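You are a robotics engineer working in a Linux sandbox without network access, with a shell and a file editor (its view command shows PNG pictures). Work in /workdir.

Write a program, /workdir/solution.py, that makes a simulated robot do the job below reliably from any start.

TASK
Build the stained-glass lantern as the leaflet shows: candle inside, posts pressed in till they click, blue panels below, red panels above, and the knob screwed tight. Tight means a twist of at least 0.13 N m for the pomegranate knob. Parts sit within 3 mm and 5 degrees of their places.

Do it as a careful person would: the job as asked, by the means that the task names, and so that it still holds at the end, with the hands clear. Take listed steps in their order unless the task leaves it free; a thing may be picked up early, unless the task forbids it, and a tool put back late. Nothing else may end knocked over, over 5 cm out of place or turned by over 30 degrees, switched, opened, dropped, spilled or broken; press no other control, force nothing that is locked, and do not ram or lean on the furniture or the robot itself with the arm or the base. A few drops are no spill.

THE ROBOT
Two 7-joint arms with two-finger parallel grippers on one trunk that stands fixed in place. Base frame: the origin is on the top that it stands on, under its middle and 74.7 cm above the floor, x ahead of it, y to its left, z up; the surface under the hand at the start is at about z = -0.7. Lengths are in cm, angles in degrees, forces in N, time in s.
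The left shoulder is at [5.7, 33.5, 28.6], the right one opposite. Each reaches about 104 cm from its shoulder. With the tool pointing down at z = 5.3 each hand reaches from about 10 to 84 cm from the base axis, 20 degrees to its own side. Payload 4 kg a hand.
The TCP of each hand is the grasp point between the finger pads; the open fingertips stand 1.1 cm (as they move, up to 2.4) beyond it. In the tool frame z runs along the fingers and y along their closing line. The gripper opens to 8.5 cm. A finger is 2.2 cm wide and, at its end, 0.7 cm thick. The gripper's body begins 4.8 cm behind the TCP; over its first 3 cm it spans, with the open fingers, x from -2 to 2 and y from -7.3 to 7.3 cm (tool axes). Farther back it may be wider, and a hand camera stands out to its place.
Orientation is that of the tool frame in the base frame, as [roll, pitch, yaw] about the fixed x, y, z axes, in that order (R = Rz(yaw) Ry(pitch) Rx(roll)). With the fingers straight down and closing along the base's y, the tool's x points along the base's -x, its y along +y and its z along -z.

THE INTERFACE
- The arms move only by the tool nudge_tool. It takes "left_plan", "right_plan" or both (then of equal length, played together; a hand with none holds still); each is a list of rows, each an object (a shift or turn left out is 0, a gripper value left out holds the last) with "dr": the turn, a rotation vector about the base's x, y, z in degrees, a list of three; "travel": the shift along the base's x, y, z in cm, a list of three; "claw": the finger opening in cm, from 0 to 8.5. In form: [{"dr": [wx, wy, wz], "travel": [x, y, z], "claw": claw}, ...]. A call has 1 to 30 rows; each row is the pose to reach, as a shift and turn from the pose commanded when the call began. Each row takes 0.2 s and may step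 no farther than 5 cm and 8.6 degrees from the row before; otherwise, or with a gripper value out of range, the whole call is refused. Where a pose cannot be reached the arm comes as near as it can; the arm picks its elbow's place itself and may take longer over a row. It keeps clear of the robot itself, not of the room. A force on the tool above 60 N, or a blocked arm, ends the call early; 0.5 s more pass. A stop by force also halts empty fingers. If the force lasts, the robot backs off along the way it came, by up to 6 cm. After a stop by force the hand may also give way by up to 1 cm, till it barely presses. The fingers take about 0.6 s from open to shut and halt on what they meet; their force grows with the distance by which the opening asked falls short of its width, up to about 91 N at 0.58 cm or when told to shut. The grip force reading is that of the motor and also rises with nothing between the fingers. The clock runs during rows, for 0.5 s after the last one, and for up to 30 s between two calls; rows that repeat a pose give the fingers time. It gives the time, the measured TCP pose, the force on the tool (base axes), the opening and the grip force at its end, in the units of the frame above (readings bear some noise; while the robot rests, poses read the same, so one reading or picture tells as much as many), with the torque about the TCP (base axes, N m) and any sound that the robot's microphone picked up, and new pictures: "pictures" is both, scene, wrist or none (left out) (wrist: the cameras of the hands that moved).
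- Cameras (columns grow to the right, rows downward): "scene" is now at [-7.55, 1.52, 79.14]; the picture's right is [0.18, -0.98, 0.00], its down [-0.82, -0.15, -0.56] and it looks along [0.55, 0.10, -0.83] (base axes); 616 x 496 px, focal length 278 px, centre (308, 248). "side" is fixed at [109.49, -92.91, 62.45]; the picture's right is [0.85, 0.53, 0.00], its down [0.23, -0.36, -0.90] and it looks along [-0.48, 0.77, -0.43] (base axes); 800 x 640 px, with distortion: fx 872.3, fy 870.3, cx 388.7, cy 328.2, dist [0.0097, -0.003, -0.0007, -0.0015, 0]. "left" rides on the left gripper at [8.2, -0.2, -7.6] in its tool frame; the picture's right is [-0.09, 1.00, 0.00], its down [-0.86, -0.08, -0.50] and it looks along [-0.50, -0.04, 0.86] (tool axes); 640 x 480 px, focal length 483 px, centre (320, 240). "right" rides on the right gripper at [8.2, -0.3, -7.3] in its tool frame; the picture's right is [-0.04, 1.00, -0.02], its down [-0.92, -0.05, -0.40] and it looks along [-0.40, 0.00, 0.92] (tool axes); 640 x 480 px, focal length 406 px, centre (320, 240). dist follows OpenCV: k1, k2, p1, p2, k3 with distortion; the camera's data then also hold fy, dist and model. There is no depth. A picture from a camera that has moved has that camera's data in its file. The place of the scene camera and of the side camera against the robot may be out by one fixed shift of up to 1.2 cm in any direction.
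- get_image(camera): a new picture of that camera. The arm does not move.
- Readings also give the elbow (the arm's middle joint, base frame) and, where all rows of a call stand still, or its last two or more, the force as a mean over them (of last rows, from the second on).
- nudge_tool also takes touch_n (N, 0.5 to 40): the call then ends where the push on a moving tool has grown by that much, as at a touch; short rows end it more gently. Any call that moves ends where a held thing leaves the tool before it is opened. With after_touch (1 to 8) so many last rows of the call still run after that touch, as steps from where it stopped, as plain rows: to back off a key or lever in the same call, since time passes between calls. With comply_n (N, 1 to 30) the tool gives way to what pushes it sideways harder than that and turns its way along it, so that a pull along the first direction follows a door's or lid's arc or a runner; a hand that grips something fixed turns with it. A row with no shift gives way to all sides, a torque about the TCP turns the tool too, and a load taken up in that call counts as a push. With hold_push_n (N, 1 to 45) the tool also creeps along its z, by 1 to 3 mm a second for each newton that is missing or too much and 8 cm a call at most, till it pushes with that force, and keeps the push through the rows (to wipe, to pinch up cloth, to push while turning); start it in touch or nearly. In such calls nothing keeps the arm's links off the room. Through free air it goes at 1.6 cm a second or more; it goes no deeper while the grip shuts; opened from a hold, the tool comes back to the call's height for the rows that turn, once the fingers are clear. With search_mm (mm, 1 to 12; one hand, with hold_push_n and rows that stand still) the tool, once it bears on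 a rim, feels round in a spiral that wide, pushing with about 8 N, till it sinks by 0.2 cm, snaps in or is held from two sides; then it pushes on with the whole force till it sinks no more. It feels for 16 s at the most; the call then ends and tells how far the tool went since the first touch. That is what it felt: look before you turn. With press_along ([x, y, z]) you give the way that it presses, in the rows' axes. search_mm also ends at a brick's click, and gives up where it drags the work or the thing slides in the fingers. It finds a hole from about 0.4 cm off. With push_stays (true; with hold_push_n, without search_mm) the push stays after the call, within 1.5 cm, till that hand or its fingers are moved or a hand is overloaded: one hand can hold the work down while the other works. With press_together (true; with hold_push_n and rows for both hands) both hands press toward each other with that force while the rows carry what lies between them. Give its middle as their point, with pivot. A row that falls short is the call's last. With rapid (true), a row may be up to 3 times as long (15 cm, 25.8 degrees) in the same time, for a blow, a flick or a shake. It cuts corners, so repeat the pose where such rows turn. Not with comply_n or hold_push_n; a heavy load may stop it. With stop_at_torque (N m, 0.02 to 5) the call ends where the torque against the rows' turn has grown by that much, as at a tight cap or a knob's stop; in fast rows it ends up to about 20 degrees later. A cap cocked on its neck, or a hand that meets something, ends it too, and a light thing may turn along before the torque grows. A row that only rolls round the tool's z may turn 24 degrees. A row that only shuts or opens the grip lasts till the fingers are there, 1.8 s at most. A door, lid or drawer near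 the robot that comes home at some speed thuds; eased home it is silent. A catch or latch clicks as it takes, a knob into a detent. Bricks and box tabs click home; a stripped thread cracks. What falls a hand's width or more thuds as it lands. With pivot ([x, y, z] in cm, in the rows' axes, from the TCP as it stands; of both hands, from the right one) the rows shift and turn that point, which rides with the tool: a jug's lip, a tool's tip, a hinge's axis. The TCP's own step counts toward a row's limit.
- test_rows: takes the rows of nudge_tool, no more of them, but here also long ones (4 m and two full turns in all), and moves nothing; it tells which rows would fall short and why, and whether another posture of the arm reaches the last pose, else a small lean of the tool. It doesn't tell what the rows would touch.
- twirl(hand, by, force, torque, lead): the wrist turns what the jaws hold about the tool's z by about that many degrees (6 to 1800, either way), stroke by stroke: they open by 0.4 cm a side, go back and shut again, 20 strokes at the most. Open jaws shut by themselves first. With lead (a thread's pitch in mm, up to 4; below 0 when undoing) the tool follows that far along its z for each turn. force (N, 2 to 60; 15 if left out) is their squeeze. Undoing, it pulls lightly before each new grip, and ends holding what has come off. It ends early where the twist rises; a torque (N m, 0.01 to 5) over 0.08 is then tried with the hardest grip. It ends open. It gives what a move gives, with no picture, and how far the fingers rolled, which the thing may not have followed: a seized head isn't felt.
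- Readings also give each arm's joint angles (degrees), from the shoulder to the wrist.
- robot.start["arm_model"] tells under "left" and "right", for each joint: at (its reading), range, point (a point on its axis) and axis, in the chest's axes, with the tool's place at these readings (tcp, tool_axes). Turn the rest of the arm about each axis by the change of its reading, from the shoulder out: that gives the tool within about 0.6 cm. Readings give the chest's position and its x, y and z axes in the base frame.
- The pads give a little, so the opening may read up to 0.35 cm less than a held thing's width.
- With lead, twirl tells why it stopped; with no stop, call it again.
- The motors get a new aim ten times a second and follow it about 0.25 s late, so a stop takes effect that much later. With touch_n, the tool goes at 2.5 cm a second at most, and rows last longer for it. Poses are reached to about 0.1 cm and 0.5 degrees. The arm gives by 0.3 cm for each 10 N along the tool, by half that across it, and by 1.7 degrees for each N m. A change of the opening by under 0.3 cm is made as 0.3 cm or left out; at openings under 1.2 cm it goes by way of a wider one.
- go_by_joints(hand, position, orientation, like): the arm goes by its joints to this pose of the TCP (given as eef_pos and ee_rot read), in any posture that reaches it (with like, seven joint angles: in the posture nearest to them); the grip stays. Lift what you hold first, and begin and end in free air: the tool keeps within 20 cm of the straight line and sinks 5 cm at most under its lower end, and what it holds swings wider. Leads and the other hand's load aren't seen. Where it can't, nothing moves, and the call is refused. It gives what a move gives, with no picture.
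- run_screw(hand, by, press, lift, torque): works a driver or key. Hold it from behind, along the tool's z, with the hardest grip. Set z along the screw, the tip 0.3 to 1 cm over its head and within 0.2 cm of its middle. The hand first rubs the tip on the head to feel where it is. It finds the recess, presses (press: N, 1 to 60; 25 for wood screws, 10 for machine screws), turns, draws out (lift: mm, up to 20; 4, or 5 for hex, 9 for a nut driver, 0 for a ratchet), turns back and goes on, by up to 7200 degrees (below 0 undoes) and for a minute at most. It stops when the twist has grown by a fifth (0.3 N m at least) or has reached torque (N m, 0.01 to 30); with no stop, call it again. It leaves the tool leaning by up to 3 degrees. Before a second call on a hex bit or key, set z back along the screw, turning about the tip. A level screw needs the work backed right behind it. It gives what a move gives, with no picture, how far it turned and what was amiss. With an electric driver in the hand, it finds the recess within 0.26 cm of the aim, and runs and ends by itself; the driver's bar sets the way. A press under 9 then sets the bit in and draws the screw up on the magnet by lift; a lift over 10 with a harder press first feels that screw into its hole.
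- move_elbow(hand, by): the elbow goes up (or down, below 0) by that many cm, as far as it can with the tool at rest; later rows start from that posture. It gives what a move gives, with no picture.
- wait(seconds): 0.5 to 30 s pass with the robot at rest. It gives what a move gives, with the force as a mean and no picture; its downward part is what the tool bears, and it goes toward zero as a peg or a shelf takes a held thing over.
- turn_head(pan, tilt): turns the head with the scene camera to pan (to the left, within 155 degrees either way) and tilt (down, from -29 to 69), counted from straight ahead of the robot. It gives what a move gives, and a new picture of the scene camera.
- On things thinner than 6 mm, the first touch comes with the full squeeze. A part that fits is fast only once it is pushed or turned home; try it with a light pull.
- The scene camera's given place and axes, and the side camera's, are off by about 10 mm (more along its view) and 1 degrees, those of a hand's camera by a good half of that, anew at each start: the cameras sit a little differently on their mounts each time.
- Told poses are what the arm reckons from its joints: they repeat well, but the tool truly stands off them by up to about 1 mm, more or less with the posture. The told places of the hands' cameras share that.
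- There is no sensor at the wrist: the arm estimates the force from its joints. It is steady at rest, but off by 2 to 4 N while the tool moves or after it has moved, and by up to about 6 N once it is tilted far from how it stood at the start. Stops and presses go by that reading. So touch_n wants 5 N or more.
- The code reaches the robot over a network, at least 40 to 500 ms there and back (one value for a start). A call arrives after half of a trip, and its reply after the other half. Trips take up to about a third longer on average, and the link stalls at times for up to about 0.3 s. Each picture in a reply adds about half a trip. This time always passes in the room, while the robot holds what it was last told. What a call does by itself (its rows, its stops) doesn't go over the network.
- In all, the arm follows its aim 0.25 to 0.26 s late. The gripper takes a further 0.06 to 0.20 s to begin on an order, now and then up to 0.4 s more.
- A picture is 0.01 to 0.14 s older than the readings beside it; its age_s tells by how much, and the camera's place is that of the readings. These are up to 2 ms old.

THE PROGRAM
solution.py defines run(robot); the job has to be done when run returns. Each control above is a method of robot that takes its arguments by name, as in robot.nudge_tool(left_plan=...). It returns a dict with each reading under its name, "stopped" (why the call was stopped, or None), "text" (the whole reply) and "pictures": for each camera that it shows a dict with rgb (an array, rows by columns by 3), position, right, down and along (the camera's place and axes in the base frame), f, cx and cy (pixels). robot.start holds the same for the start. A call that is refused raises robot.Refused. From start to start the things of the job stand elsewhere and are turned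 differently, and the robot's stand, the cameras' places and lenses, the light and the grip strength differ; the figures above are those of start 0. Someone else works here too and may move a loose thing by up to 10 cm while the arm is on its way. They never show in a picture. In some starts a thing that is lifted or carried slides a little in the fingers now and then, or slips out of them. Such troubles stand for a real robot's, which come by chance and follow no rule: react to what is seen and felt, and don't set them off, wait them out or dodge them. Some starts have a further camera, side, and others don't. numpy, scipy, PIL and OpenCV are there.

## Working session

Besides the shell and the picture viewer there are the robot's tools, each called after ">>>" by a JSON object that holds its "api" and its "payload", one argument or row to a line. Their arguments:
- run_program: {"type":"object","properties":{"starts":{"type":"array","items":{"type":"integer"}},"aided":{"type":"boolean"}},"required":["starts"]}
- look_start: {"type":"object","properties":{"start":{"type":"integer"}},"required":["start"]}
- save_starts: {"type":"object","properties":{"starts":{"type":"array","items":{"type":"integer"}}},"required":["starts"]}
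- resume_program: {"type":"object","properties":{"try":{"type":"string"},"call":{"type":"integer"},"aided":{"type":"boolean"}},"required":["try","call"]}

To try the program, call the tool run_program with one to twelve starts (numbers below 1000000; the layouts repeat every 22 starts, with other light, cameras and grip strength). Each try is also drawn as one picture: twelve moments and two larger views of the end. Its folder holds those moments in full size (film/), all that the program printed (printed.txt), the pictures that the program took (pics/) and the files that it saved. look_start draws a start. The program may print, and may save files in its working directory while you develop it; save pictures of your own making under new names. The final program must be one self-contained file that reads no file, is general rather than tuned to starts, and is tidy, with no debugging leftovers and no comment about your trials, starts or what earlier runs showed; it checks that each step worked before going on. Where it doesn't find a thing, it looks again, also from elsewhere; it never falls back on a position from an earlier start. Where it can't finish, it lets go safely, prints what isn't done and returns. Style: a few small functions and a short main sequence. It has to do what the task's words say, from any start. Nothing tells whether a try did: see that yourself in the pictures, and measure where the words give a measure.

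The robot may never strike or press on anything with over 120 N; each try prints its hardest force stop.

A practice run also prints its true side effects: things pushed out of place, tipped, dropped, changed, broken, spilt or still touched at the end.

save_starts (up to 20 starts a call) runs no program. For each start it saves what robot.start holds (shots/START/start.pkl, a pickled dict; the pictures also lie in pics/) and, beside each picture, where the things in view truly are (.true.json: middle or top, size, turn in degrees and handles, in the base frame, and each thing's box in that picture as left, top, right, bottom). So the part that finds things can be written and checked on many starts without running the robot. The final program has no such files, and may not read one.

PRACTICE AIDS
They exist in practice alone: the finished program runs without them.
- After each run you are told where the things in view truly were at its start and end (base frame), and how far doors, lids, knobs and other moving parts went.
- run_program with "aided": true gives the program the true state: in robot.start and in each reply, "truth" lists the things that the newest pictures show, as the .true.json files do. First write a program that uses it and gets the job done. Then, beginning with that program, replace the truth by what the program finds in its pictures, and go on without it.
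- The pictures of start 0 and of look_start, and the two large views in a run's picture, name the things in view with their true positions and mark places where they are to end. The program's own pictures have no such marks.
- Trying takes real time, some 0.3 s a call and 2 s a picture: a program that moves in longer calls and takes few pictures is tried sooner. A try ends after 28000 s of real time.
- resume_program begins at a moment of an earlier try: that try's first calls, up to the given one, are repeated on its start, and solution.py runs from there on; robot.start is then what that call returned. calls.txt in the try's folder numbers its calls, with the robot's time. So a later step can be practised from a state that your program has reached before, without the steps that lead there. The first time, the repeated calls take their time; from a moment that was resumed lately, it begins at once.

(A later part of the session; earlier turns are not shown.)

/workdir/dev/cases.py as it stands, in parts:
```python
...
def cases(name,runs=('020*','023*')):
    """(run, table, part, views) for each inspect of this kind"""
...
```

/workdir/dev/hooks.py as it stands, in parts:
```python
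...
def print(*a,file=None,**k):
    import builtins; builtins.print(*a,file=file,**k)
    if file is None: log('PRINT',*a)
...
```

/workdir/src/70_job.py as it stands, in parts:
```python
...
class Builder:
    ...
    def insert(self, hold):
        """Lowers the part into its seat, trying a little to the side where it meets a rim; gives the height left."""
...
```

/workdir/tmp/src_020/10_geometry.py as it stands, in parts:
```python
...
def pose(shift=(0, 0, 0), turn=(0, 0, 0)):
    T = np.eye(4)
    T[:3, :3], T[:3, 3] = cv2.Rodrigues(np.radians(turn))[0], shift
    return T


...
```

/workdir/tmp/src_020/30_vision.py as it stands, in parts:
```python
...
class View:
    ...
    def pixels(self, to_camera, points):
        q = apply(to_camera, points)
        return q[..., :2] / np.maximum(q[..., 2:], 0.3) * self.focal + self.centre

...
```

```bash
cd /workdir && cat src/50_table.py
```

```text
# ---------------------------------------------------------------- what is on the table

STEPS = ("base", "candle", "post", "blue panel", "rail", "red panel", "frame", "roof", "knob")
NUDGES = [(0, 0, 0), (0.3, 0, 0), (-0.3, 0, 0), (0, 0.3, 0), (0, -0.3, 0)]
UPRIGHT, FALLEN = (0, 0, 0), (90, 0, 0)
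LEFT_PARTS, RIGHT_PARTS = ("post", "frame", "roof", "candle", "knob"), ("blue panel", "red panel", "rail")


class Table:
    """Where the lantern, the loose parts and the fixtures are."""

    def __init__(self, base, size, arms):
        self.kinds, self.size, self.level, self.base = kit(size), size, base[2, 3], base
        self.loose, self.built = [Thing(self.kinds["base"], base)], []  # built parts have poses in the base's frame
        self.fixtures = [Thing(self.kinds["pedestal"], pose((*arm.shoulder[:2], self.level))) for arm in arms]

    def things(self):
        return [Thing(part.kind, self.base @ part.pose) for part in self.built] + self.loose + self.fixtures

    def heights(self, without=None):
        return Heights([thing for thing in self.things() if thing is not without], self.level)

    def build_in(self, part, seat):
        self.loose.remove(part)
        self.built.append(Thing(part.kind, inv(self.base) @ seat))

    def free_seats(self, kind):
        return [self.base @ T for T in kind.seats if not any(near(T, part.pose, 0.5, 360) for part in self.built)]

    def to_do(self):
        return [kind for kind in map(self.kinds.get, STEPS) if self.free_seats(kind)]

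    def missing(self, kind):
        return len(self.free_seats(kind)) - sum(part.kind is kind for part in self.loose)

    def taken(self, part):
        """Whether something else is at the part's middle."""
        middle, name = apply(part.pose, [part.kind.middle]), part.kind.name
        margin = 0 if name == "knob" or "panel" in name and part.fallen else 0.35
        return any(thing.kind.shape.distance(apply(inv(thing.pose), middle))[0] < margin for thing in self.things())

    def neighbours(self, parts):
        """The loose parts, other than posts, that lie close to these, and then those close to them."""
        queue = list(parts)
        for part in queue:
            gaps = {other: part.kind.shape.distance(apply(inv(part.pose), other.points)).min() for other in self.loose}
            for other in sorted(gaps, key=gaps.get):
                if gaps[other] < 3 and other not in queue and other.kind.name != "post":
                    queue.append(other)
                    yield other

    def resting(self, kind, turn=UPRIGHT, height=0.0):
        T = pose(turn=turn)
        return raised(T, self.level + height * self.size - apply(T, kind.shape.points)[:, 2].min())

    def settled(self, kind, T):
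        """A pose that is almost on the table or a board put onto it, and made level if it almost is."""
        axis = max(np.r_[T[:3, :3].T, -T[:3, :3].T], key=last)
        level = placed(pose(turn=swing(axis, UP)) @ T, T[:3, 3]) if axis[2] > 0.999 else T
        gaps = self.level + np.array([0, BOARD * self.size]) - apply(level, kind.shape.points)[:, 2].min()
        return next((raised(level, gap) for gap in gaps if -0.15 < gap < 0.35), T)

    def free_places(self, part, turn=UPRIGHT, yaws=(0, 90), step=4):
        """Poses for a part on flat and empty ground, those with the most room round them first."""
        heights, rest, places = self.heights(part), self.resting(part.kind, turn), []
        others = cKDTree(np.vstack([thing.points for thing in self.things()
                                    if thing is not part and thing not in self.boards()]))
        for x, y, yaw in product(range(26, 59, step), range(-40, 41, step), yaws):
            T = yawed(yaw, (x, y, 0)) @ rest
            points = apply(T, part.kind.shape.skin[::5])
            ground = heights.close[heights.cells(points)].min()
            if heights.roomy[heights.cells(points)].max() < min(ground + 0.1, self.level + 1):
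                room = min(others.query(points[::20])[0].min(), 8) - 0.05 * norm((T - part.pose)[:2, 3])
                places.append((raised(T, ground - self.level), room))
        return [T for T, room in sorted(places, key=last, reverse=True)]

    def screened(self, part, T):
        """A part's shape as its neighbours hide it at this pose."""
        close = [thing for thing in self.things() if norm((thing.pose - T)[:2, 3]) < (35 if thing in self.fixtures else 9)]
        return part.kind.shape.behind([(thing.kind.shape, inv(T) @ thing.pose) for thing in close if thing is not part])

    def in_sight(self, part, views):
        """Whether at least two of the views show most of the part."""
        shape = self.screened(part, part.pose)
        eyes = [apply(inv(part.pose), view.camera[:3, 3]) for view in views if view.shows(part.points)]
        return sum(len(shape.visible(eye)) > 0.55 * len(part.kind.shape.visible(eye)) for eye in eyes) > 1

    def boards(self):
        return [thing for thing in self.fixtures if "board" in thing.kind.name]

    def sunk(self, part):
        """The share of a part's edges that would lie inside the table or a board."""
        under = part.points * [1, 1, 0] + (self.level + 0.3) * UP
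        on_board = sum(board.kind.shape.distance(apply(inv(board.pose), under)) < 0 for board in self.boards())
        return np.mean(part.points[:, 2] < self.level + BOARD * on_board - 0.3)

    def refit(self, part, views, poses=(), reaches=(5, 4, 3, 2, 2)):
        """A part as the views show it, starting from its own or from these poses, and how well it fits."""
        fits, doubt = [], part.kind.doubt if abs(part.pose[2, 2]) > 0.999 else FREE
        for start in poses or [part.pose]:
            T, score = fit(self.screened(part, start), start, views, doubt, reaches)
            seen = Thing(part.kind, self.settled(part.kind, T))
            fits.append((seen, score - off_colour(seen, views) - 0.3 * self.sunk(seen)))
        return max(fits, key=last)

    def refit_lantern(self, views, poses=()):
        """Tells whether the views show the lantern, where it stood or else at one of these poses."""
        shape = joined([(part.kind.shape, part.pose) for part in self.built])
        poses = poses or [pose(d) @ self.base for d in NUDGES]
        T, score = max((fit(shape, T, views, (.5, .5, 0, 0, 0, 2)) for T in poses), key=last)
        if score > 0.42:
            self.base = max(T @ QUARTERS, key=lambda T: T[:3, 0] @ self.base[:3, 0])
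        return score > 0.42

    def find_fixture(self, name, views, side):
        """Adds a fixture that stands to this side of the base."""
        kind = self.kinds[name]
        poses = candidates(kind.shape, self.resting(kind), views, np.arange(-45, 45, 1.5), 99)
        poses = [T for T in poses if (T - self.base)[:2, 3] @ side > 12][:14]
        fits = [fit(kind.shape, T, views, (1, 2, 0, 0, 0, 1), (30, 20, 12, 8, 5, 3, 2)) for T in poses]
        self.fixtures += [Thing(kind, T) for T, score in sorted(fits, key=last)[-1:] if score > 0.3]

    def guesses(self, kind, views, turns, heights):
        """Parts of this kind wherever the views suggest one, resting in one of these ways."""
        poses, count = [], 50 if kind.name == "rail" else 4 * self.missing(kind) + 6
        for rest in (self.resting(kind, *way) for way in product(turns, heights)):
            radius = norm(apply(rest, kind.shape.points)[:, :2], axis=1).max()
            alike = sum(np.allclose(rest[2], (rest @ turn)[2]) for turn in kind.turns)
            poses += candidates(kind.shape, rest, views, np.arange(0, 360 / alike, 17 / radius), count, kind.name in ("post", "knob"))
        return [Thing(kind, T) for T in poses]

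    def find(self, guesses, views, standards=(0.62, 0.5)):
        """Adds missing parts from the best guesses. Guesses that fall short are shifted, tipped and tried again."""
        def possible(part):
            return self.missing(part.kind) > 0 and not self.taken(part) and self.in_sight(part, views)

        fits = []
        for enough in standards:
            fits = sorted(fits + [self.refit(guess, views) for guess in filter(possible, guesses)], key=last, reverse=True)
            unsure = []
            for part, score in fits:
                if score > enough and possible(part):
                    part.redness = redness(part, views)
                    self.loose.append(part)
                elif len(unsure) < 8 and not any(near(part.pose, other.pose, 1.5, 360) for other in unsure) and possible(part):
                    unsure.append(part)
            guesses = [guess for part in unsure if part.pose[2, 3] < self.level + 6 for guess in part.variations()]

    def sort_panels(self):
        blue, red = self.kinds["blue panel"], self.kinds["red panel"]
        panels = sorted((part for part in self.loose if part.kind in (blue, red)), key=lambda part: part.redness)
        blues = max(sum(part.redness < 0 for part in panels), len(panels) - len(self.free_seats(red)))
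        for i, part in enumerate(panels):
            part.kind = blue if i < min(blues, len(self.free_seats(blue))) else red

    def take_stock(self, left, right):
        self.find_fixture("leaflet", left[6:] + right, (-1, 0))
        self.find_fixture("post board", left, (0, 1))
        self.find_fixture("panel board", right, (0, -1))
        for name in LEFT_PARTS + RIGHT_PARTS:
            views, turns = left if name in LEFT_PARTS else right, [UPRIGHT, FALLEN] if name == "rail" else [UPRIGHT]
            self.find(self.guesses(self.kinds[name], views, turns, [BOARD] if name == "post" else [0, BOARD]), views)
        self.sort_panels()

    def refresh(self, views):
        """Fits the things in sight anew, and forgets the loose parts that are no longer where they were."""
        base = self.kinds["base"]
        if self.built and sum(view.shows(Thing(base, self.base).points) for view in views) > 1 and not self.refit_lantern(views):
            self.refit_lantern(views, [T for guess in self.guesses(base, views, [UPRIGHT], [0]) for T in guess.pose @ QUARTERS])
        for board in [board for board in self.boards() if self.in_sight(board, views)]:
            board.pose = fit(board.kind.shape, board.pose, views, (1, 1, 0, 0, 0, 1), (12, 8, 5, 3, 2))[0]
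        for part in [part for part in self.loose if self.in_sight(part, views)]:
            seen, score = self.refit(part, views)
            part.pose = seen.pose
            if score < 0.45:
                self.loose.remove(part)

    def search(self, views):
        """Looks for the missing parts: standing, fallen, or left in or on their seats."""
        due = self.to_do()[0]
        guesses = [Thing(due, raised(seat, h)) for seat in self.free_seats(due) for h in np.arange(0, due.entry + 0.3, 0.4)]
        for kind in [kind for kind in self.to_do() if self.missing(kind) > 0]:
            guesses += self.guesses(kind, views, [UPRIGHT], (0, BOARD, 1.7))
            if kind.name not in ("base", "frame", "roof"):
                guesses += self.guesses(kind, views, [FALLEN], (0, BOARD, 1.2, 1.7, 2.2, 2.7))
        self.find(guesses, views, (0.62, 0.56, 0.5))
        self.sort_panels()

    def review(self, views):
        """After a mishap, finds the lantern and the parts again. One that sits right and needs no force is built."""
        due = self.to_do()[0]
        self.refresh(views)
        self.search(views)
        for part, seat in product(self.loose, self.free_seats(due)):
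            fits = any(near(T, seat, 0.28, 2.5) for T in part.pose @ due.turns)
            if part.kind is due and fits and due.name not in ("base", "post", "knob"):
                self.build_in(part, seat)
```

```bash
cd /workdir && cat src/60_plan.py
```

```text
# ---------------------------------------------------------------- planning a move

HOVER = 1.5  # how far above its seat's mouth a part is lined up
REACH = 60  # the greatest remoteness at which the lantern can be built
BACK = pose(-5 * UP)  # from a grasp to where its approach begins


@dataclass
class Hold:
    """An arm holding a part that is at this pose, and how awkward that is."""
    arm: Arm
    grasp: Grasp
    pose: np.ndarray
    cost: float = 0.0

    @property
    def tool(self):
        return self.pose @ self.grasp.pose


@dataclass
class Plan:
    """Where a part is taken and where it is put, and on the way perhaps given and taken over."""
    start: Hold
    goal: Hold
    seated: bool = False
    meeting: tuple = ()
    sliding: bool = False


def strain(arm, T, hand, heights):
    """How awkward a tool pose is; infinite where it is out of reach or the hand would touch something."""
    if not all(arm.reaches(P) and heights.gap(heights.close, apply(P, hand)) > 0.02 for P in (T, T @ BACK)):
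        return np.inf
    cramped = heights.gap(heights.roomy, apply(T, hand)) < 0.02
    return (arm.angles(T)[2] / 100) ** 2 + cramped + sum(not arm.reaches(raised(T, h), 1) for h in (0, 15))


def remoteness(arms, T):
    """How far a place is from the shoulders. The left arm's parts allow its hand to lean, so it reaches farther."""
    return max(norm((T[:3, 3] - arm.shoulder)[:2]) - 10 * (arm.name == "left") for arm in arms)


class Planner:
    """Finds the next move for one part."""

    def __init__(self, arms, table, part):
        self.arms, self.table, self.part, self.kind, self.heights = arms, table, part, part.kind, table.heights(part)
        self.ways = [Hold(arm, grasp, part.pose, grasp.cost + 2 * i)
                     for i, arm in enumerate(arms) for grasp in self.kind.grasps]
        self.picks = self.holds(self.ways, [part.pose])
        if not self.picks and self.kind.name == "rail":  # a rail also turns to meet pads that come a little askew
            self.picks = self.holds(self.ways, [raised(part.pose, 0.25) @ pose(turn=(a, 0, 0)) for a in (10, -10)])
        self.takers = [way for way in self.ways if self.picks and self.kind.name in RIGHT_PARTS
                       and way.grasp.opening > way.grasp.width + 1]

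    def holds(self, ways, poses, turns=()):
        """Those of the ways that can hold the part at one of the poses, the easiest first."""
        found = []
        for way in ways:
            options = [(P, strain(way.arm, P @ way.grasp.pose, way.grasp.hand, self.heights) + 3 * i / len(poses))
                       for i, T in enumerate(poses) for P in T @ (turns or self.kind.turns) if (P @ way.grasp.pose)[2, 2] < -0.5]
            T, cost = min(options, key=last, default=(None, np.inf))
            found.append(Hold(way.arm, way.grasp, T, way.cost + cost))
        return sorted((hold for hold in found if hold.cost < np.inf), key=lambda hold: hold.cost)

    def carries(self, start, goal, seated=False):
        held, height = Thing(self.kind, inv(start.grasp.pose)), HOVER + seated * (self.kind.entry + HOVER)
        return start.arm.route(start.tool, raised(goal.tool, height), self.heights, start.grasp.width, held)

    def seat_holds(self, ways):
        """Holds at the free seat that is farthest away. The knob has to be held along its axis."""
        seats = self.table.free_seats(self.kind) or [self.table.base @ T for T in self.kind.seats]
        seat = max(seats, key=lambda T: norm(T[:3, 3] - self.ways[0].arm.shoulder))
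        return self.holds([way for way in ways if self.kind.name != "knob" or way.grasp.pose[2, 2] < -0.999], [seat])

    def to_seat(self):
        if self.kind.name == "base":
            return self.to_building_site()
        for goal in self.seat_holds(self.picks):
            start = next(pick for pick in self.picks if pick.arm is goal.arm and pick.grasp is goal.grasp)
            if self.carries(start, goal, True):
                return Plan(start, goal, seated=True)

    def to_building_site(self):
        """Takes the base to where both arms can work on it."""
        yaw = heading(self.part.pose[:3, 0])
        places = self.table.free_places(self.part, yaws=yaw + np.array([0, 12, -12, 24, -24]), step=2)
        places = [T for T in places if remoteness(self.arms, T) < REACH - 2]
        return self.to_table(places[:40])

    def to_table(self, places):
        for start in self.picks:
            for goal in self.holds([start], places):
                if self.carries(start, goal):
                    return Plan(start, goal)

    def meeting(self, giver, taker):
        """Two holds in the air, with each hand leaning to its own side and well clear of the other."""
        giver_hand = cKDTree(apply(giver.grasp.pose, giver.grasp.hand))
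        for turn in self.kind.turns:
            G = turn @ taker.grasp.pose
            if giver_hand.query(apply(G, taker.grasp.hand), distance_upper_bound=2)[0].min() > 1.2:
                axes = [(0, -hold.arm.side, -1) for hold in (giver, taker)], [giver.grasp.pose[:3, 2], G[:3, 2]]
                R = pose(turn=Rotation.align_vectors(*axes)[0].as_rotvec(degrees=True))
                for T in (yawed(yaw, (44, 0, 32)) @ R for yaw in (0, -25, 25)):
                    pair = Hold(giver.arm, giver.grasp, T), Hold(taker.arm, taker.grasp, T @ turn)
                    if all(strain(hold.arm, hold.tool, hold.grasp.hand, self.heights) < 2 for hold in pair):
                        return pair

    def by_other_hand(self, goals, seated):
        """The other hand takes the part over and brings it to one of these goals."""
        for start, goal in sorted(product(self.picks, goals), key=lambda pair: pair[0].cost + pair[1].cost):
            square = abs(start.grasp.pose[:3, 2] @ goal.grasp.pose[:3, 2]) < 0.5
            if start.arm is not goal.arm and square and (pair := self.meeting(start, goal)):
                if self.carries(start, pair[0]) and self.carries(pair[1], goal, seated):
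                    return Plan(start, goal, seated, pair)

    def to_seat_by_other_hand(self):
        return self.by_other_hand(self.seat_holds(self.takers), True)

    def places_for(self, ways, *how):
        """Free places from which the part can be taken in one of these ways."""
        return list(islice((T for T in self.table.free_places(self.part, *how) if self.holds(ways, [T])), 60 * bool(ways)))

    def to_better_place(self):
        """Stands the part where it can be taken for its seat; failing that, lays it where it can be raised."""
        ways = self.seat_holds(self.ways) if self.picks else []
        standing = self.places_for(ways[:3]) if self.kind.name != "post" else []
        if plan := self.to_table(standing) or self.by_other_hand(self.holds(self.takers, standing[:12]), False):
            return plan
        if self.kind.name in RIGHT_PARTS:
            return self.lay_down()
        slanting = [way for way in ways + self.holds(self.ways, standing[:30]) if -0.8 < way.grasp.pose[2, 2] < -0.6]
        return self.to_table(self.places_for(slanting[:8], FALLEN, range(0, 360, 45)))

    def lay_down(self):
        return self.to_table(self.table.free_places(self.part, FALLEN, (-120, -90, -60))[:60])

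    def slid(self, direction):
        """The poses that a fallen panel goes through when it is slid along, up to where it would bump into something."""
        T, up = self.part.pose, np.sign(self.part.pose[2, 1])
        face = self.table.size * np.array(list(product(np.linspace(-4.1, 4.1, 30), [-0.235 * up], np.linspace(-3.1, 3.1, 24))))
        for _ in range(20):
            T = pose(0.5 * unit(direction * [1, 1, 0])) @ T
            if self.heights.gap(self.heights.close, apply(T, face)) < -0.35:
                return
            height, normal = self.heights.bed(apply(T, face))
            T = placed(pose(turn=swing(up * T[:3, 1], normal)) @ T, (*T[:2, 3], height + 0.24))
            yield T

    def slide(self):
        """Slides a fallen panel with the fingertips to the nearest place around which it can be taken."""
        P = self.part.pose
        if "panel" not in self.kind.name or not self.part.fallen:
            return None
        tips = [yawed(heading(P[:3, 0]) + a, P[:3, 3] + (fingertip(1.5) + 0.6) * UP) @ DOWN for a in (90, -90)]
        starts = self.holds([Hold(arm, Grasp(inv(P) @ T, 1.5, 1.5, 0), P) for arm, T in product(self.arms, tips)], [P], [np.eye(4)])
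        ways, options = [way for way in self.ways if way.grasp.cost < 5], []
        for direction in np.r_[P[:3, ::2].T, -P[:3, ::2].T]:
            good = [(i, T) for i, T in enumerate(self.slid(direction)) if self.holds(ways, [T])]
            options += [middle for first, middle, third in zip(good, good[1:], good[2:]) if third[0] - first[0] == 2]
        for (_, T), start in product(sorted(options, key=itemgetter(0)), starts):
            if self.holds([start], [placed(P, T[:3, 3])], [np.eye(4)]):
                return Plan(start, Hold(start.arm, start.grasp, T), sliding=True)

    def out_of_the_way(self):
        return self.to_table(self.table.free_places(self.part)[:60]) or self.lay_down() or self.slide()
```

```bash
cd /workdir && cat src/70_job.py; cat dev/hooks.py; cat build.sh
```

```text
# ---------------------------------------------------------------- the job

SEARCH = np.vstack([np.zeros((2, 3)), ring(0.12, 0, n=4), rect(0.13, 0.13, 0), ring(0.28, 0, n=4)])
PUSHES = {"candle": (15, 28, 40), "post": (18, 28, 40, 40), "frame": (15, 28), "roof": (15, 28), "knob": ()}
LEAD = 0.125  # the pitch of the knob's thread
TIGHT = 0.18  # N m that must be felt on the knob; this leaves room for the reading's error


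class Builder:
    """Both arms at work."""

    def __init__(self, robot):
        self.robot, self.arms = robot, [Arm(robot, "left"), Arm(robot, "right")]
        for arm in self.arms:
            arm.unwind()
        (left, right), bases, sizes = zip(*map(calibrate, self.arms))
        self.table = Table(placed(bases[0], np.mean(bases, 0)[:3, 3]), np.mean(sizes), self.arms)
        self.table.take_stock(left, right)
        self.spot, self.shifts = self.table.base, cycle((5, 0, -3))

    def nearest_first(self, T):
        return sorted(self.arms, key=lambda arm: norm(T[:3, 3] - arm.shoulder))

    def park(self, but=None):
        for arm in self.arms:
            if arm is not but and not arm.held and not near(arm.pose, arm.home, 1, 5):
                arm.travel(arm.home, self.table.heights())

    def go(self, arm, T, claw=None):
        self.park(but=arm)
        arm.travel(T, self.table.heights(), claw)

    # looking

    def views_from(self, arm, choices):
        """One picture for each list of tool poses, from the first of them that the hand can take."""
        views, heights = [], self.table.heights()
        for poses in choices:
            for T in poses:
                clear = strain(arm, T @ pose(UP), hand_points(8.5), heights) < np.inf
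                if clear and arm.route(arm.pose, T, heights, 8.5, None):
                    self.go(arm, T, 8.5)
                    views.append(arm.look())
                    break
        return views

    def close_views(self, hold):
        """Pictures from both sides of a hold."""
        ways = list(product(((7, 0), (4.5, 0), (2, 0), (2, -15), (0, -25), (-2, -15)), (8, 12, 16)))
        return self.views_from(hold.arm, [[hold.tool @ pose((0, side * y, -back), (side * roll, 0, 0))
                                           for (y, roll), back in ways] for side in (1, -1)])

    def inspect(self, part, hold):
        poses = [pose(d) @ part.pose for d in NUDGES + [BOARD * UP, -BOARD * UP]]
        if part.kind.name == "rail":
            poses += [T @ pose(turn=FALLEN) for T in poses]
        elif part.fallen:
            poses += [part.pose @ pose(d * UP, (a, 0, 0)) for d, a in product((-1.2, -0.6, 0, 0.6, 1.2), (-12, 0, 12))]
        seen, score = self.table.refit(part, self.close_views(hold), poses, (8, 6, 4, 3, 2, 2))
        if score < 0.36:
            self.table.loose.remove(part)
            raise Trouble(f"the {part.kind.name} is not where it was")
        part.pose = seen.pose

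    def sight(self, arm, T):
        """Sees, from two places near T, how the part sits in the hand and where the lantern stands."""
        held, views = arm.held, [arm.look_from(pose(aside) @ T) for aside in ((0.7, 0.8, 1.5), (0, 0, 0))]
        still, shape = copy(views[-1]), joined([(held.kind.shape, held.pose)])
        still.image = np.mean([view.image for view in views], 0)
        spread = (0, 0, .02, 0, 0, 0) if "panel" in held.kind.name else (.03, .003, .03, .05, .15, .05)
        fits = [fit(shape, raised(still.tool, -d), [still], spread) for d in (0, .25, .5, .75, 1, -.25)]
        held.pose = inv(still.tool) @ max(fits, key=last)[0] @ held.pose
        hidden = fingers(arm.width) + [apply(held.pose, piece) for piece in held.kind.shape.pieces]
        if not self.table.refit_lantern([view.mask_out(hidden) for view in views]):
            raise Trouble("the lantern is not where it was")

    def check_seat(self, part, hold, short):
        """Sees that a part which was let go is in its place. Short is how far above it the hand felt it stop."""
        T, score = fit(self.table.screened(part, hold.pose), hold.pose, self.close_views(hold), (.03, .03, .3, .5, .5, .3))
        proud = apply(T - hold.pose, part.kind.shape.points)[:, 2].max()
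        if score < 0.3 or proud > (0.28 if short > 0.28 else 0.5):
            raise Trouble(f"the {part.kind.name} does not sit in its place")
        self.table.build_in(part, hold.pose)

    def look_again(self):
        """Looks from all round at the place of a mishap and at that half of the table; if need be, at the other half."""
        arms = self.nearest_first(self.spot)
        overhead = [arms[0].over(z * UP, 180 + twist) for z, twist in product((30, 36, 42), (0, 60, -60))]
        around = self.views_from(arms[0], [pose((*self.spot[:2, 3], 0), lean) @ overhead for lean in ring(18, 0, n=6)])
        for arm in arms:
            self.park()
            arm.unwind()
            self.table.review(survey(arm, next(self.shifts)) + around)
            if all(self.table.missing(kind) <= 0 for kind in self.table.to_do()):
                break
        if len(self.table.built) == 1 and remoteness(self.arms, self.table.base) > REACH + 1:
            self.table.loose.append(Thing(self.table.built.pop().kind, self.table.base))

    # handling

    def grasp(self, hold, part):
        """Closes in and grips. To hold a panel by its edges, the fingertips have to bear on what it lies on."""
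        arm, grasp, kind = hold.arm, hold.grasp, part.kind
        by_edges = grasp.width > 6
        arm.move(hold.tool @ pose(0.45 * by_edges * UP), 0.3 if by_edges else 0.5, touch_n=7)
        if (inv(hold.tool) @ arm.pose)[2, 3] < -0.25 or not near(arm.pose, hold.tool, 0.7, 2):
            raise Trouble(f"the hand met something on its way to the {kind.name}")
        if by_edges:
            arm.grip(grasp.width - 0.15)
        arm.grip(0)
        if abs(arm.width - grasp.width) > 0.3 or arm.reply[arm.name + "_gripper_force"] < 10:
            raise Trouble(f"the hand missed the {kind.name}")
        # The pads centre and square the part; along and across them it stays as it was.
        shift, turn = change(grasp.pose, inv(placed(hold.pose, part.pose[:3, 3])) @ arm.pose)
        closing = np.outer(grasp.pose[:3, 1], grasp.pose[:3, 1])
        T = placed(pose(turn=closing @ turn) @ grasp.pose, grasp.pose[:3, 3] + shift - closing @ shift)
        arm.held = Thing(kind, inv(T))

    def pick(self, part, hold):
        self.go(hold.arm, hold.tool @ BACK, hold.grasp.opening)
        self.grasp(hold, part)
        self.table.loose.remove(part)
        hold.arm.move(raised(hold.arm.pose, 2.5), 0.9)

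    def release(self, hold):
        hold.arm.held = None
        hold.arm.grip(hold.grasp.opening)
        hold.arm.move(hold.arm.pose @ BACK, 1.5)

    def hand_over(self, giver, taker):
        kind, afar = giver.arm.held.kind, taker.tool @ pose(-15 * UP)
        self.go(giver.arm, giver.pose @ inv(giver.arm.held.pose))
        self.go(taker.arm, afar, 8.5)
        views = [taker.arm.look_from(afar @ pose((0, y, 0))) for y in (4, -4)]
        shape = kind.shape.behind([(Shape(fingers(giver.arm.width)), inv(taker.pose) @ giver.arm.pose)])
        taker.pose = max((fit(shape, raised(taker.pose, -d), views, (.2, .2, .2, 1, 1, 1)) for d in (0, 0.5)), key=last)[0]
        taker.arm.move(afar, claw=taker.grasp.opening)
        self.grasp(taker, Thing(kind, taker.pose))
        self.release(giver)
        giver.arm.move(giver.arm.pose @ BACK @ BACK)

    def set_down(self, part, hold):
        T = hold.pose @ inv(hold.arm.held.pose)
        self.go(hold.arm, raised(T, 2))
        hold.arm.lower(T, 2)
        self.release(hold)
        self.table.loose.insert(0, Thing(part.kind, hold.pose, part.redness))

    def slide(self, part, start, goal):
        arm = start.arm
        self.go(arm, raised(start.tool, 2), start.grasp.opening)
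        arm.lower(raised(start.tool, -0.5), 2.5)
        arm.move(pose((goal.pose - start.pose)[:3, 3] * [1, 1, 0]) @ arm.pose, 0.25, hold_push_n=6)
        arm.move(arm.pose @ BACK, 1.5)
        part.pose = goal.pose

    def press(self, arm, T):
        """Pushes the held part toward T with growing force till it is home; gives the height left."""
        name = arm.held.kind.name
        for force in PUSHES.get(name, (12,)):
            if "snap" in arm.heard or name != "post" and (arm.pose - T)[2, 3] < 0.15:
                break
            arm.move(raised(arm.pose, -3.4), 0.15, touch_n=force)
        return (arm.pose - T)[2, 3]

    def insert(self, hold):
        """Lowers the part into its seat, trying a little to the side where it meets a rim; gives the height left."""
        arm, kind, seat = hold.arm, hold.arm.held.kind, inv(self.table.base) @ hold.pose
        inside = min(1.2, kind.entry - 0.35)

        def tool(aside=(0, 0, 0)):
            return hold.pose @ pose(aside) @ inv(arm.held.pose)

        self.go(arm, raised(tool(), kind.entry + 2 * HOVER))
        arm.heard = ""
        for aside in SEARCH:
            self.sight(arm, raised(tool(), kind.entry + HOVER))
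            hold.pose = self.table.base @ seat
            arm.move(raised(tool(aside), kind.entry + 0.7))
            short = arm.lower(tool(aside), kind.entry + 0.7)
            if short < inside or kind.name == "candle":  # the candle may be tight from its seat's very mouth
                short = self.press(arm, tool(aside))
            if short < inside and (kind.name != "post" or "snap" in arm.heard):
                return short
            arm.move(raised(tool(aside), kind.entry + HOVER), 1)
        raise Trouble(f"the {kind.name} would not go in")

    def tighten(self, arm):
        """Bears down on the knob and twists it little by little till it resists well; returns the torque that it bore."""
        slack = arm.torque
        arm.grip(0)
        arm.move(raised(arm.pose, -0.1))
        for _ in range(30):
            if arm.torque - slack < TIGHT + 0.08:
                arm.follow([arm.pose @ yawed(0.4)] * 2)
        loaded = arm.torque
        arm.grip(4)
        return loaded - arm.torque

    def screw_knob(self, hold, short):
        """Runs the knob down its thread, setting the hand back on its axis after each turn."""
        arm, T, roll = hold.arm, hold.pose @ inv(hold.arm.held.pose), hold.arm.joints[6]
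        arm.held = None
        for _ in range(14):
            arm.read(self.robot.twirl(hand=arm.name, by=360, force=15, lead=10 * LEAD, torque=TIGHT))
            short, stopped = max(0, short - LEAD * arm.reply["fingers rolled"] / 360), arm.reply["stopped"]
            if arm.width < 1:
                break
            arm.roll_to(roll)
            arm.move(raised(T, short), 1)
            if stopped and self.tighten(arm) > TIGHT:
                return short
        raise Trouble("the knob did not come tight")

    def seat(self, part, hold):
        short = self.insert(hold)
        part.pose = raised(hold.pose, short)
        self.table.loose.append(part)
        if part.kind.name == "knob":
            short = self.screw_knob(hold, short)
        self.release(hold)
        self.check_seat(part, hold, short)

    def carry_out(self, part, plan):
        """Follows a plan. After a mishap empty hands draw back, and a part that is still held is put back."""
        if plan.sliding:
            return self.slide(part, plan.start, plan.goal)
        try:
            self.pick(part, plan.start)
            if plan.meeting:
                self.hand_over(*plan.meeting)
            if plan.seated:
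                self.seat(part, plan.goal)
            else:
                self.set_down(part, plan.goal)
        except Trouble:
            self.spot = plan.start.arm.pose
            holds = {hold.arm: hold for hold in (plan.goal, plan.start)}.values()
            for hold in sorted(holds, key=lambda hold: bool(hold.arm.held)):
                if hold.arm.held:
                    self.set_down(part, hold)
                else:
                    self.release(hold)
            raise

    def let_go(self):
        """Lowers whatever is still held onto what is under it."""
        for arm in self.arms:
            if arm.held:
                arm.held = None
                arm.move(raised(arm.pose, self.table.level - arm.pose[2, 3]), 0.5, touch_n=6)
                arm.grip(min(arm.width + 1.5, 8.5))
                arm.move(arm.pose @ BACK, 1.5)

    def next_move(self, parts):
        """A part and a plan: to seat one of these parts, to move one to a better place, or to clear one's neighbour."""
        planner = cache(lambda part: Planner(self.nearest_first(part.pose), self.table, part))
        methods = Planner.to_seat, Planner.to_seat_by_other_hand, Planner.to_better_place, Planner.slide
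        for method, part in chain(product(methods, parts), zip(cycle([Planner.out_of_the_way]), self.table.neighbours(parts))):
            if plan := method(planner(part)):
                return part, plan
        for part in parts:  # they may have been seen wrongly
            self.spot = part.pose
            self.table.loose.remove(part)
        raise Trouble(f"no {self.table.to_do()[0].name} is found where a hand can take it")

    def advance(self, kind):
        """Makes one move toward seating a part of this kind."""
        parts = [part for part in self.table.loose if part.kind is kind]
        if kind.name == "base" and parts and remoteness(self.arms, parts[0].pose) < REACH:
            self.table.base = parts[0].pose
            return self.table.build_in(parts[0], parts[0].pose)
        part, plan = self.next_move(parts)
        for arm in self.arms:
            if abs(arm.joints[2]) > 50:  # the upper arm winds itself up little by little
                arm.unwind()
        self.spot = part.pose
        self.inspect(part, plan.start)
        self.carry_out(*self.next_move([part] if part in parts else parts))

    def build(self):
        mishaps, unsure = 0, False
        for _ in range(60):
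            try:
                if unsure:
                    self.look_again()
                if not self.table.to_do() or mishaps > 10:
                    break
                self.advance(self.table.to_do()[0])
                unsure = False
            except (Trouble, self.robot.Refused) as trouble:
                print("Looking again:", trouble)
                mishaps, unsure = mishaps + 1, mishaps < 10
                self.let_go()


def run(robot):
    builder = None
    try:
        builder = Builder(robot)
        builder.build()
        builder.park()
    except (Trouble, robot.Refused) as trouble:
        print("Stopped:", trouble)
    undone = [kind.name for kind in builder.table.to_do()] if builder else STEPS
    print("Not done: " + ", ".join(undone) if undone else "The lantern is built.")




# ================= development hooks (not part of the final program)
import pickle, time, os, traceback
np.set_printoptions(precision=2,suppress=True,linewidth=200)
_LOG=open('log.txt','w'); _T0=time.time(); _N=[0]
def log(*a): print('%3d %4.0f'%(_N[0],time.time()-_T0),*a,file=_LOG,flush=True)
def show(T): return '[%.2f %.2f %.2f] y%.1f t%.1f'%(*T[:3,3],heading(T[:3,0]),np.degrees(np.arccos(np.clip(abs(T[2,2]),-1,1))))
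def dshow(A,B): s,t=change(A,B); return 'd%s r%s'%(s,t.round(1))
class _Robot:
    def __init__(s,r): s.r=r; s.start=r.start; s.Refused=r.Refused
    def __getattr__(s,k):
        def f(**kw):
            try: out=getattr(s.r,k)(**kw)
            except s.r.Refused as e: log('REFUSED',k,e); raise
            _N[0]+=1
            if k=='get_image':
                p=out['pictures'][kw['camera']]; cv2.imwrite('v%03d.jpg'%_N[0],p['rgb'][:,:,::-1],[1,96]); s.truth=out.get('truth')
            else:
                h=kw.get('hand') or ('left' if 'left_plan' in kw else 'right'); o={a:b for a,b in kw.items() if 'plan' not in a}
                if o or out['stopped'] or out.get('heard') or 'reach' in out['text'] or len(kw.get(h+'_plan',[]))==2:
                    extra=[l for l in out['text'].split('\n') if not l.startswith(('left_','right_','left joints','right joints','chest','head ','time_s'))]
                    log('   ',h[0],k if k!='nudge_tool' else '',o,out[h+'_eef_pos'],'F',out[h+'_wrist_force'],'w',out[h+'_grip_width'],out[h+'_gripper_force'],' / '.join(extra).replace('the force on the tool changed by as much as was asked; the commanded pose now lies on the row\'s line, as far along as the tool got','touch').replace(' (left hand)','').replace(' (right hand)','')[:330])
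            return out
        return f
_look=Arm.look
def _l(self):
    v=_look(self); v.n=_N[0]; pickle.dump(dict(tool=v.tool,mount=v.mount,wood=v.wood,focal=v.focal,centre=v.centre,width=self.width,held=self.held and (self.held.kind.name,self.held.pose),truth=self.robot.truth),open('v%03d.pkl'%v.n,'wb'))
    if self.held and self.robot.truth:
        k=self.held.kind; P=v.tool@self.held.pose; V=np.vstack(k.shape.pieces); c=apply(P,(V.max(0)+V.min(0))/2)
        x=min(self.robot.truth,key=lambda x:norm(x['centre']-c))
        if norm(x['centre']-c)<3: log('     true in hand',(x['centre']-c)@P[:3,:3],'tilt',x['tilt'])
    return v
Arm.look=_l
def overlay(view,items,tag):
    z=2; im=cv2.resize((255*(view.image[:,:,::-1].clip(0,255)/255)**.7).astype('u1'),None,fx=z,fy=z,interpolation=cv2.INTER_CUBIC)
    for (shape,T),col in zip(items,[(0,255,0),(255,255,0),(0,0,255)]*9):
        M=inv(view.camera)@T
        for u in view.pixels(M,shape.points[shape.visible(inv(M)[:3,3])]):
            if abs(u).max()<1e4: cv2.circle(im,tuple(np.round((u+.5)*z-.5).astype(int)),1,col,-1)
    cv2.imwrite('o%03d_%s.jpg'%(view.n,tag.replace(' ','')),im)
_FITS=[]; _fit=fit
def fit(shape,T,views,*a,**k):
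    r=_fit(shape,T,views,*a,**k); _FITS.append((shape,T,views,*r)); del _FITS[:-200]; return r
def report(tag):
    groups={}
    for f in _FITS: groups.setdefault(len(f[0].points),[]).append(f)
    per={}
    for g in groups.values():
        b=max(g,key=last); log('  fit',tag,'%.2f'%b[4],dshow(np.eye(4),inv(g[0][1])@b[3]),np.array(sorted(x[4] for x in g)[-2:-5:-1]) if len(g)>1 else '')
        for v in b[2]: per.setdefault(v.n,[v,[]])[1].append((b[0],b[3])); per[v.n][0]=v
    for v,items in per.values(): overlay(v,items,tag)
    _FITS.clear()
def wrap(cls,name,before=None,after=None):
    if not hasattr(cls,name): return
    f=getattr(cls,name)
    def g(*a,**k):
        if before: before(*a,**k)
        try: r=f(*a,**k)
        except Trouble as e:
            log('  TROUBLE in',name,e)
            if after and 0<len(_FITS)<150: report(name)
            raise
        if after: after(r,*a,**k)
        return r
    setattr(cls,name,g)
for _n in ('inspect','sight','check_seat','hand_over'): wrap(Builder,_n,lambda *a,**k:_FITS.clear(),lambda r,*a,_n=_n,**k:report(_n))
def _plan(b,part,p):
    log('  plan',p.start.arm.name,part.kind.name,('SEAT' if p.seated else 'SLIDE' if p.sliding else 'RELAY')+' HANDOVER'*bool(p.meeting),'grasp',show(p.start.grasp.pose),'open %.1f'%p.start.grasp.opening,'from',show(p.start.pose),'to',show(p.goal.pose))
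wrap(Builder,'carry_out',_plan)
wrap(Builder,'tighten',None,lambda r,*a:log('  TORQUE %.2f'%r))
def _upd(r,t,views,*a,**k):
    log('  review',[v.n for v in views],'missing',{n:t.missing(k) for n,k in t.kinds.items() if t.missing(k)>0},'base',show(t.base),[(x.kind.name,show(x.pose)) for x in t.loose if x not in t._old] if t._old else '')
wrap(Table,'review',lambda t,*a,**k:setattr(t,'_old',list(t.loose)),_upd)
_lower=Arm.lower
def _low(a,T,h,*x,**k):
    r=_lower(a,T,h,*x,**k); log('   left',(a.pose-T)[:3,3],'of %.1f'%h); return r
Arm.lower=_low
def print(*a,file=None,**k):
    import builtins; builtins.print(*a,file=file,**k)
    if file is None: log('PRINT',*a)
def state(b):
    t=b.table; P=lambda L:[(x.kind.name,x.pose,x.redness) for x in L]
    return dict(base=t.base,size=t.size,level=t.level,built=P(t.built),loose=P(t.loose),fixtures=P(t.fixtures),n=_N[0],
        arms=[{k:v for k,v in vars(a).items() if k not in ('robot','reply','held')} for a in b.arms])
def _inst(b,name,*a): pickle.dump(state(b),open('s%03d.pkl'%_N[0],'wb')); log('ADVANCE',name.name,*[np.round(a.joints).astype(int) for a in b.arms])
wrap(Builder,'advance',_inst)
wrap(Builder,'__init__',None,lambda r,b,*a:log('stock',len(b.table.loose),len(b.table.fixtures),'base',show(b.table.base),'size %.3f'%state(b)['size']))
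def restore(b,robot,s):
    b.robot=robot; b.arms=[]
    for d in s['arms']:
        a=Arm.__new__(Arm); vars(a).update(d); a.robot=robot; a.held=None; a.read(robot.start); b.arms.append(a)
    t=b.table=Table(s['base'],s['size'],[]); t.level=s['level']
    for k in ('built','loose','fixtures'): setattr(t,k,[Thing(t.kinds[n],*T) for n,*T in s[k]])
    _N[0]=s['n']; b.spot,b.shifts=t.base,cycle((5,0,-3))
def resumed(b): b.build(); b.park(); print('to do',[k.name for k in b.table.to_do()])
_run=run
def run(robot):
    cv2.setNumThreads(1)
    robot=_Robot(robot)
    try:
        if 'RESUME' in globals():
            b=Builder.__new__(Builder); s=pickle.load(open(RESUME,'rb'))
            if 'left_eef_pos' not in robot.start: robot.start=robot.r.wait(seconds=.5); s['n']+=1
            restore(b,robot,s); resumed(b)
        else: _run(robot)
    except Exception: print(traceback.format_exc()[-400:])
    print('calls',_N[0],'wall %.0f'%(time.time()-_T0))
#!/bin/sh
cd /workdir; cat src/[0-9]*.py dev/hooks.py $1 > solution.py; python -m py_compile solution.py
```

```bash
cd /workdir && cat dev/cases.py dev/env.py tmp/b.py dev/m.py dev/ed.py; ls runs/ | tail -20
```

```text
import sys; sys.path.insert(0,'dev')
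from env import *
import re
def cases(name,runs=('020*','023*')):
    """(run, table, part, views) for each inspect of this kind"""
    out=[]
    for d in sorted(sum((glob.glob('runs/'+r) for r in runs),[])):
        R=d[5:]; st=None
        for l in open(d+'/log.txt'):
            if m:=re.search(r'^ *(\d+) +\d+ ADVANCE',l): st=int(m[1])
            if (m:=re.search(r'^ *(\d+) +\d+ +plan \w+ '+name+r' .*from \[(.*?)\]',l)):
                n=int(m[1]); t=table_of(R,st); p=np.array(m[2].split(),float); part=min(t.loose,key=lambda x:norm(x.pose[:3,3]-p))
                V=[load(R,k) for k in range(st+1,n+1) if os.path.exists(f'{d}/v{k:03d}.pkl')]
                if len(V)==2: out.append((R+':%d'%n,t,part,V))
    return out
import sys,glob,pickle,time,os
sys.path[:0]=['/workdir']
from tools_montage import montage
for _f in sorted(glob.glob('/workdir/src/[0-9]*.py')): exec(compile(open(_f).read(),_f,'exec'))
np.set_printoptions(precision=3,suppress=True,linewidth=160)
def canvas(view,z=2,gain=1.3):
    im=(255*(view.image[:,:,::-1].clip(0,255)/255)**(1/gain)).astype('u1')
    return cv2.resize(im,None,fx=z,fy=z,interpolation=cv2.INTER_CUBIC)
def draw(view,shape,T,im=None,z=2,col=(0,255,0),M=None):
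    if im is None: im=canvas(view,z)
    if M is None: M=inv(view.camera)@T
    for u in view.pixels(M,shape.points[shape.visible(inv(M)[:3,3])]):
        u=np.round((u+.5)*z-.5).astype(int)
        if abs(u).max()<1e4: cv2.circle(im,tuple(u),1 if z>2 else 0,col,-1)
    return im
def crop(view,shape,T,size=600,margin=12):
    u=view.pixels(inv(view.camera)@T,shape.points); u=u.clip([0,0],[640,480]); c=(u.max(0)+u.min(0))/2; h=(u.max(0)-u.min(0)).max()/2+margin
    z=size/(2*h); im=draw(view,shape,T,z=z); im=cv2.copyMakeBorder(im,size,size,size,size,0)
    x,y=((c-h)*z).astype(int)+size
    return im[y:y+size,x:x+size]
def oldview(f,fix,w=8.53):
    p=pickle.load(open(f,'rb')); tool=np.eye(4); tool[:3,:3]=p['R']; tool[:3,3]=p['p']
    return View(p,tool,inv(tool)@camera_pose(p)@fix,w)
def show(T): return '[%.2f %.2f %.2f] yaw %.1f tilt %.1f'%(*T[:3,3],heading(T[:3,0]),np.degrees(np.arccos(np.clip(T[2,2],-1,1))))

def load(run,n,masked=True):
    d=pickle.load(open(f'/workdir/runs/{run}/v{n:03d}.pkl','rb')); rgb=cv2.imread(f'/workdir/runs/{run}/v{n:03d}.jpg')[:,:,::-1]
    v=View(dict(rgb=rgb,f=d['focal'],cx=d['centre'][0]+.5,cy=d['centre'][1]+.5),d['tool'],d['mount'],d.get('wood',np.zeros(3))); v.truth=d['truth']; v.width=d['width']; v.d=d; v.n=n
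    return v.mask_out(fingers(d['width'])) if masked else v
def dshow(A,B): s,t=change(A,B); return 'd%s r%s'%(s.round(3),t.round(2))
def table_of(run,n):
    s=pickle.load(open(f'/workdir/runs/{run}/s{n:03d}.pkl','rb')); t=Table(s['base'],s['size'],[]); t.level=s['level']
    for k in ('built','loose','fixtures'): setattr(t,k,[Thing(t.kinds[n],*T) for n,*T in s[k]])
    t.s=s; return t
import sys; sys.path.insert(0,'dev')
from cases import *
C=[]
for R,t,part,V in cases('rail'):
    x=min(V[0].truth+V[1].truth,key=lambda x:norm(x['centre']-part.pose[:3,3]))
    if 'rail' not in x['name'] or x['tilt'] not in (0,90): continue
    T=yawed(heading(part.pose[:3,0]),part.pose[:3,3])@pose(turn=(x['tilt'],0,0)); C.append([R,t,T,V,x])
print(len(C))
def make(q): return Shape([box(q[0],q[1],-q[2],q[2]),slat(q[3],q[4],q[5])],step=.2)
def ev(q,pr=False):
    S=make(q); s=[]
    for c in C:
        R,t,T,V,x=c; T2,sc=fit(S.resized(t.size),T,V,(.5,.5,.5,.1,5,5),(6,4,3,2)); s.append(sc)
        if pr: print(R,x['tilt'],'%.2f z %.2f size %.3f'%(sc,(T2[2,3]-t.level)/t.size%BOARD,t.size),x['size'])
    return np.mean(s)
q=np.array([3.82,.567,.567,4.29,.24,.55]); best=ev(q); print(best)
for step in (.05,.025,.012):
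    for i in (2,1,5,0,3,4):
        for sg in (-1,1):
            moved=False
            while (s:=ev(q+sg*step*np.eye(6)[i]))>best: best=s; q=q+sg*step*np.eye(6)[i]; moved=True
            if moved: break
    print(step,q,best)
ev(q,True)
import sys,cv2,numpy as np
# usage: m.py cols width crop files...
cols=int(sys.argv[1]); w=int(sys.argv[2]); crop=eval(sys.argv[3]); ims=[]
for f in sys.argv[4:]:
    im=cv2.imread(f)
    if crop: H,W=im.shape[:2]; im=im[int(crop[1]*H):int(crop[3]*H),int(crop[0]*W):int(crop[2]*W)]
    im=cv2.resize(im,(w,int(w*im.shape[0]/im.shape[1])),interpolation=cv2.INTER_AREA); ims.append(im)
h=max(i.shape[0] for i in ims); ims=[cv2.copyMakeBorder(i,0,h-i.shape[0],0,0,0) for i in ims]
while len(ims)%cols: ims.append(ims[0]*0)
cv2.imwrite('/tmp/m.png',np.vstack([np.hstack(ims[i:i+cols]) for i in range(0,len(ims),cols)]))
def sub(f,a,b,n=1):
    s=open(f).read(); assert a in s,(f,a); open(f,'w').write(s.replace(a,b) if n==0 else s.replace(a,b,n))
def between(f,a,b,new):
    s=open(f).read(); i=s.index(a); j=s.index(b,i) if b else len(s); open(f,'w').write(s[:i]+new+s[j:])
012_start36
013_start35
013_start36
014_start36
015_start36
016_start23
016_start24
016_start30
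016_start41
017_start23
018_start24
019_start36
020_start23
020_start30
021_start23
022_start23
023_start44
023_start49
023_start50
023_start61
```

```bash
cd /workdir && export OMP_NUM_THREADS=1 OPENBLAS_NUM_THREADS=1 && cat > tmp/c.py <<'E'
import sys; sys.path.insert(0,'dev')
from cases import *
ims=[]
for R,t,part,V in cases('rail'):
    x=min(V[0].truth+V[1].truth,key=lambda x:norm(x['centre']-part.pose[:3,3]))
    print(R,x['name'],x['tilt'],x['size'])
    if x['tilt']>45 or len(ims)<2:
        for v in V:
            u=v.pixels(inv(v.camera)@part.pose,part.kind.shape.points); c=((u.max(0)+u.min(0))/2).astype(int)
            im=cv2.copyMakeBorder(cv2.imread('runs/%s/v%03d.jpg'%(R.split(':')[0],v.n)),200,200,200,200,0)[c[1]+70:c[1]+330,c[0]+70:c[0]+330]
            im=(255*(im/255)**.6).astype('u1')
            ims.append(cv2.resize(im,(500,500),interpolation=cv2.INTER_CUBIC))
ims=ims[:8]
while len(ims)%4: ims.append(ims[0]*0)
cv2.imwrite('/tmp/m.png',np.vstack([np.hstack(ims[i:i+4]) for i in range(0,len(ims),4)]))
E
python tmp/c.py
```

```text
020_start23:275 cross rail 0 [9.0, 1.2, 1.2]
020_start23:297 cross rail 0 [9.0, 1.2, 1.2]
020_start23:318 cross rail 90 [9.0, 1.2, 1.2]
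020_start23:355 cross rail 90 [9.0, 1.2, 1.2]
020_start30:460 cross rail 0 [8.9, 1.2, 1.2]
020_start30:481 cross rail 0 [8.9, 1.2, 1.2]
020_start30:503 cross rail 0 [8.9, 1.2, 1.2]
020_start30:525 cross rail 0 [8.9, 1.2, 1.2]
020_start30:537 cross rail 0 [8.9, 1.2, 1.2]
023_start44:352 cross rail 0 [8.7, 1.1, 1.1]
023_start44:374 cross rail 0 [8.7, 1.1, 1.1]
023_start44:397 cross rail 0 [8.7, 1.1, 1.1]
023_start44:419 cross rail 0 [8.7, 1.1, 1.1]
023_start49:339 cross rail 0 [9.2, 1.2, 1.2]
023_start49:361 cross rail 0 [9.2, 1.2, 1.2]
023_start49:383 cross rail 0 [9.2, 1.2, 1.2]
023_start49:405 cross rail 0 [9.2, 1.2, 1.2]
023_start49:453 cross rail 0 [9.2, 1.2, 1.2]
023_start49:466 cross rail 0 [9.2, 1.2, 1.2]
023_start50:532 cross rail 0 [8.7, 1.1, 1.1]
023_start50:554 cross rail 0 [8.7, 1.1, 1.1]
023_start50:575 cross rail 0 [8.7, 1.1, 1.1]
023_start50:597 cross rail 0 [8.7, 1.1, 1.1]
023_start61:281 cross rail 0 [8.8, 1.1, 1.1]
023_start61:502 cross rail 0 [8.8, 1.1, 1.1]
023_start61:687 cross rail 0 [8.8, 1.1, 1.1]
023_start61:1046 cross rail 0 [8.8, 1.1, 1.1]
023_start61:1111 cross rail 90 [8.8, 1.1, 1.1]
```

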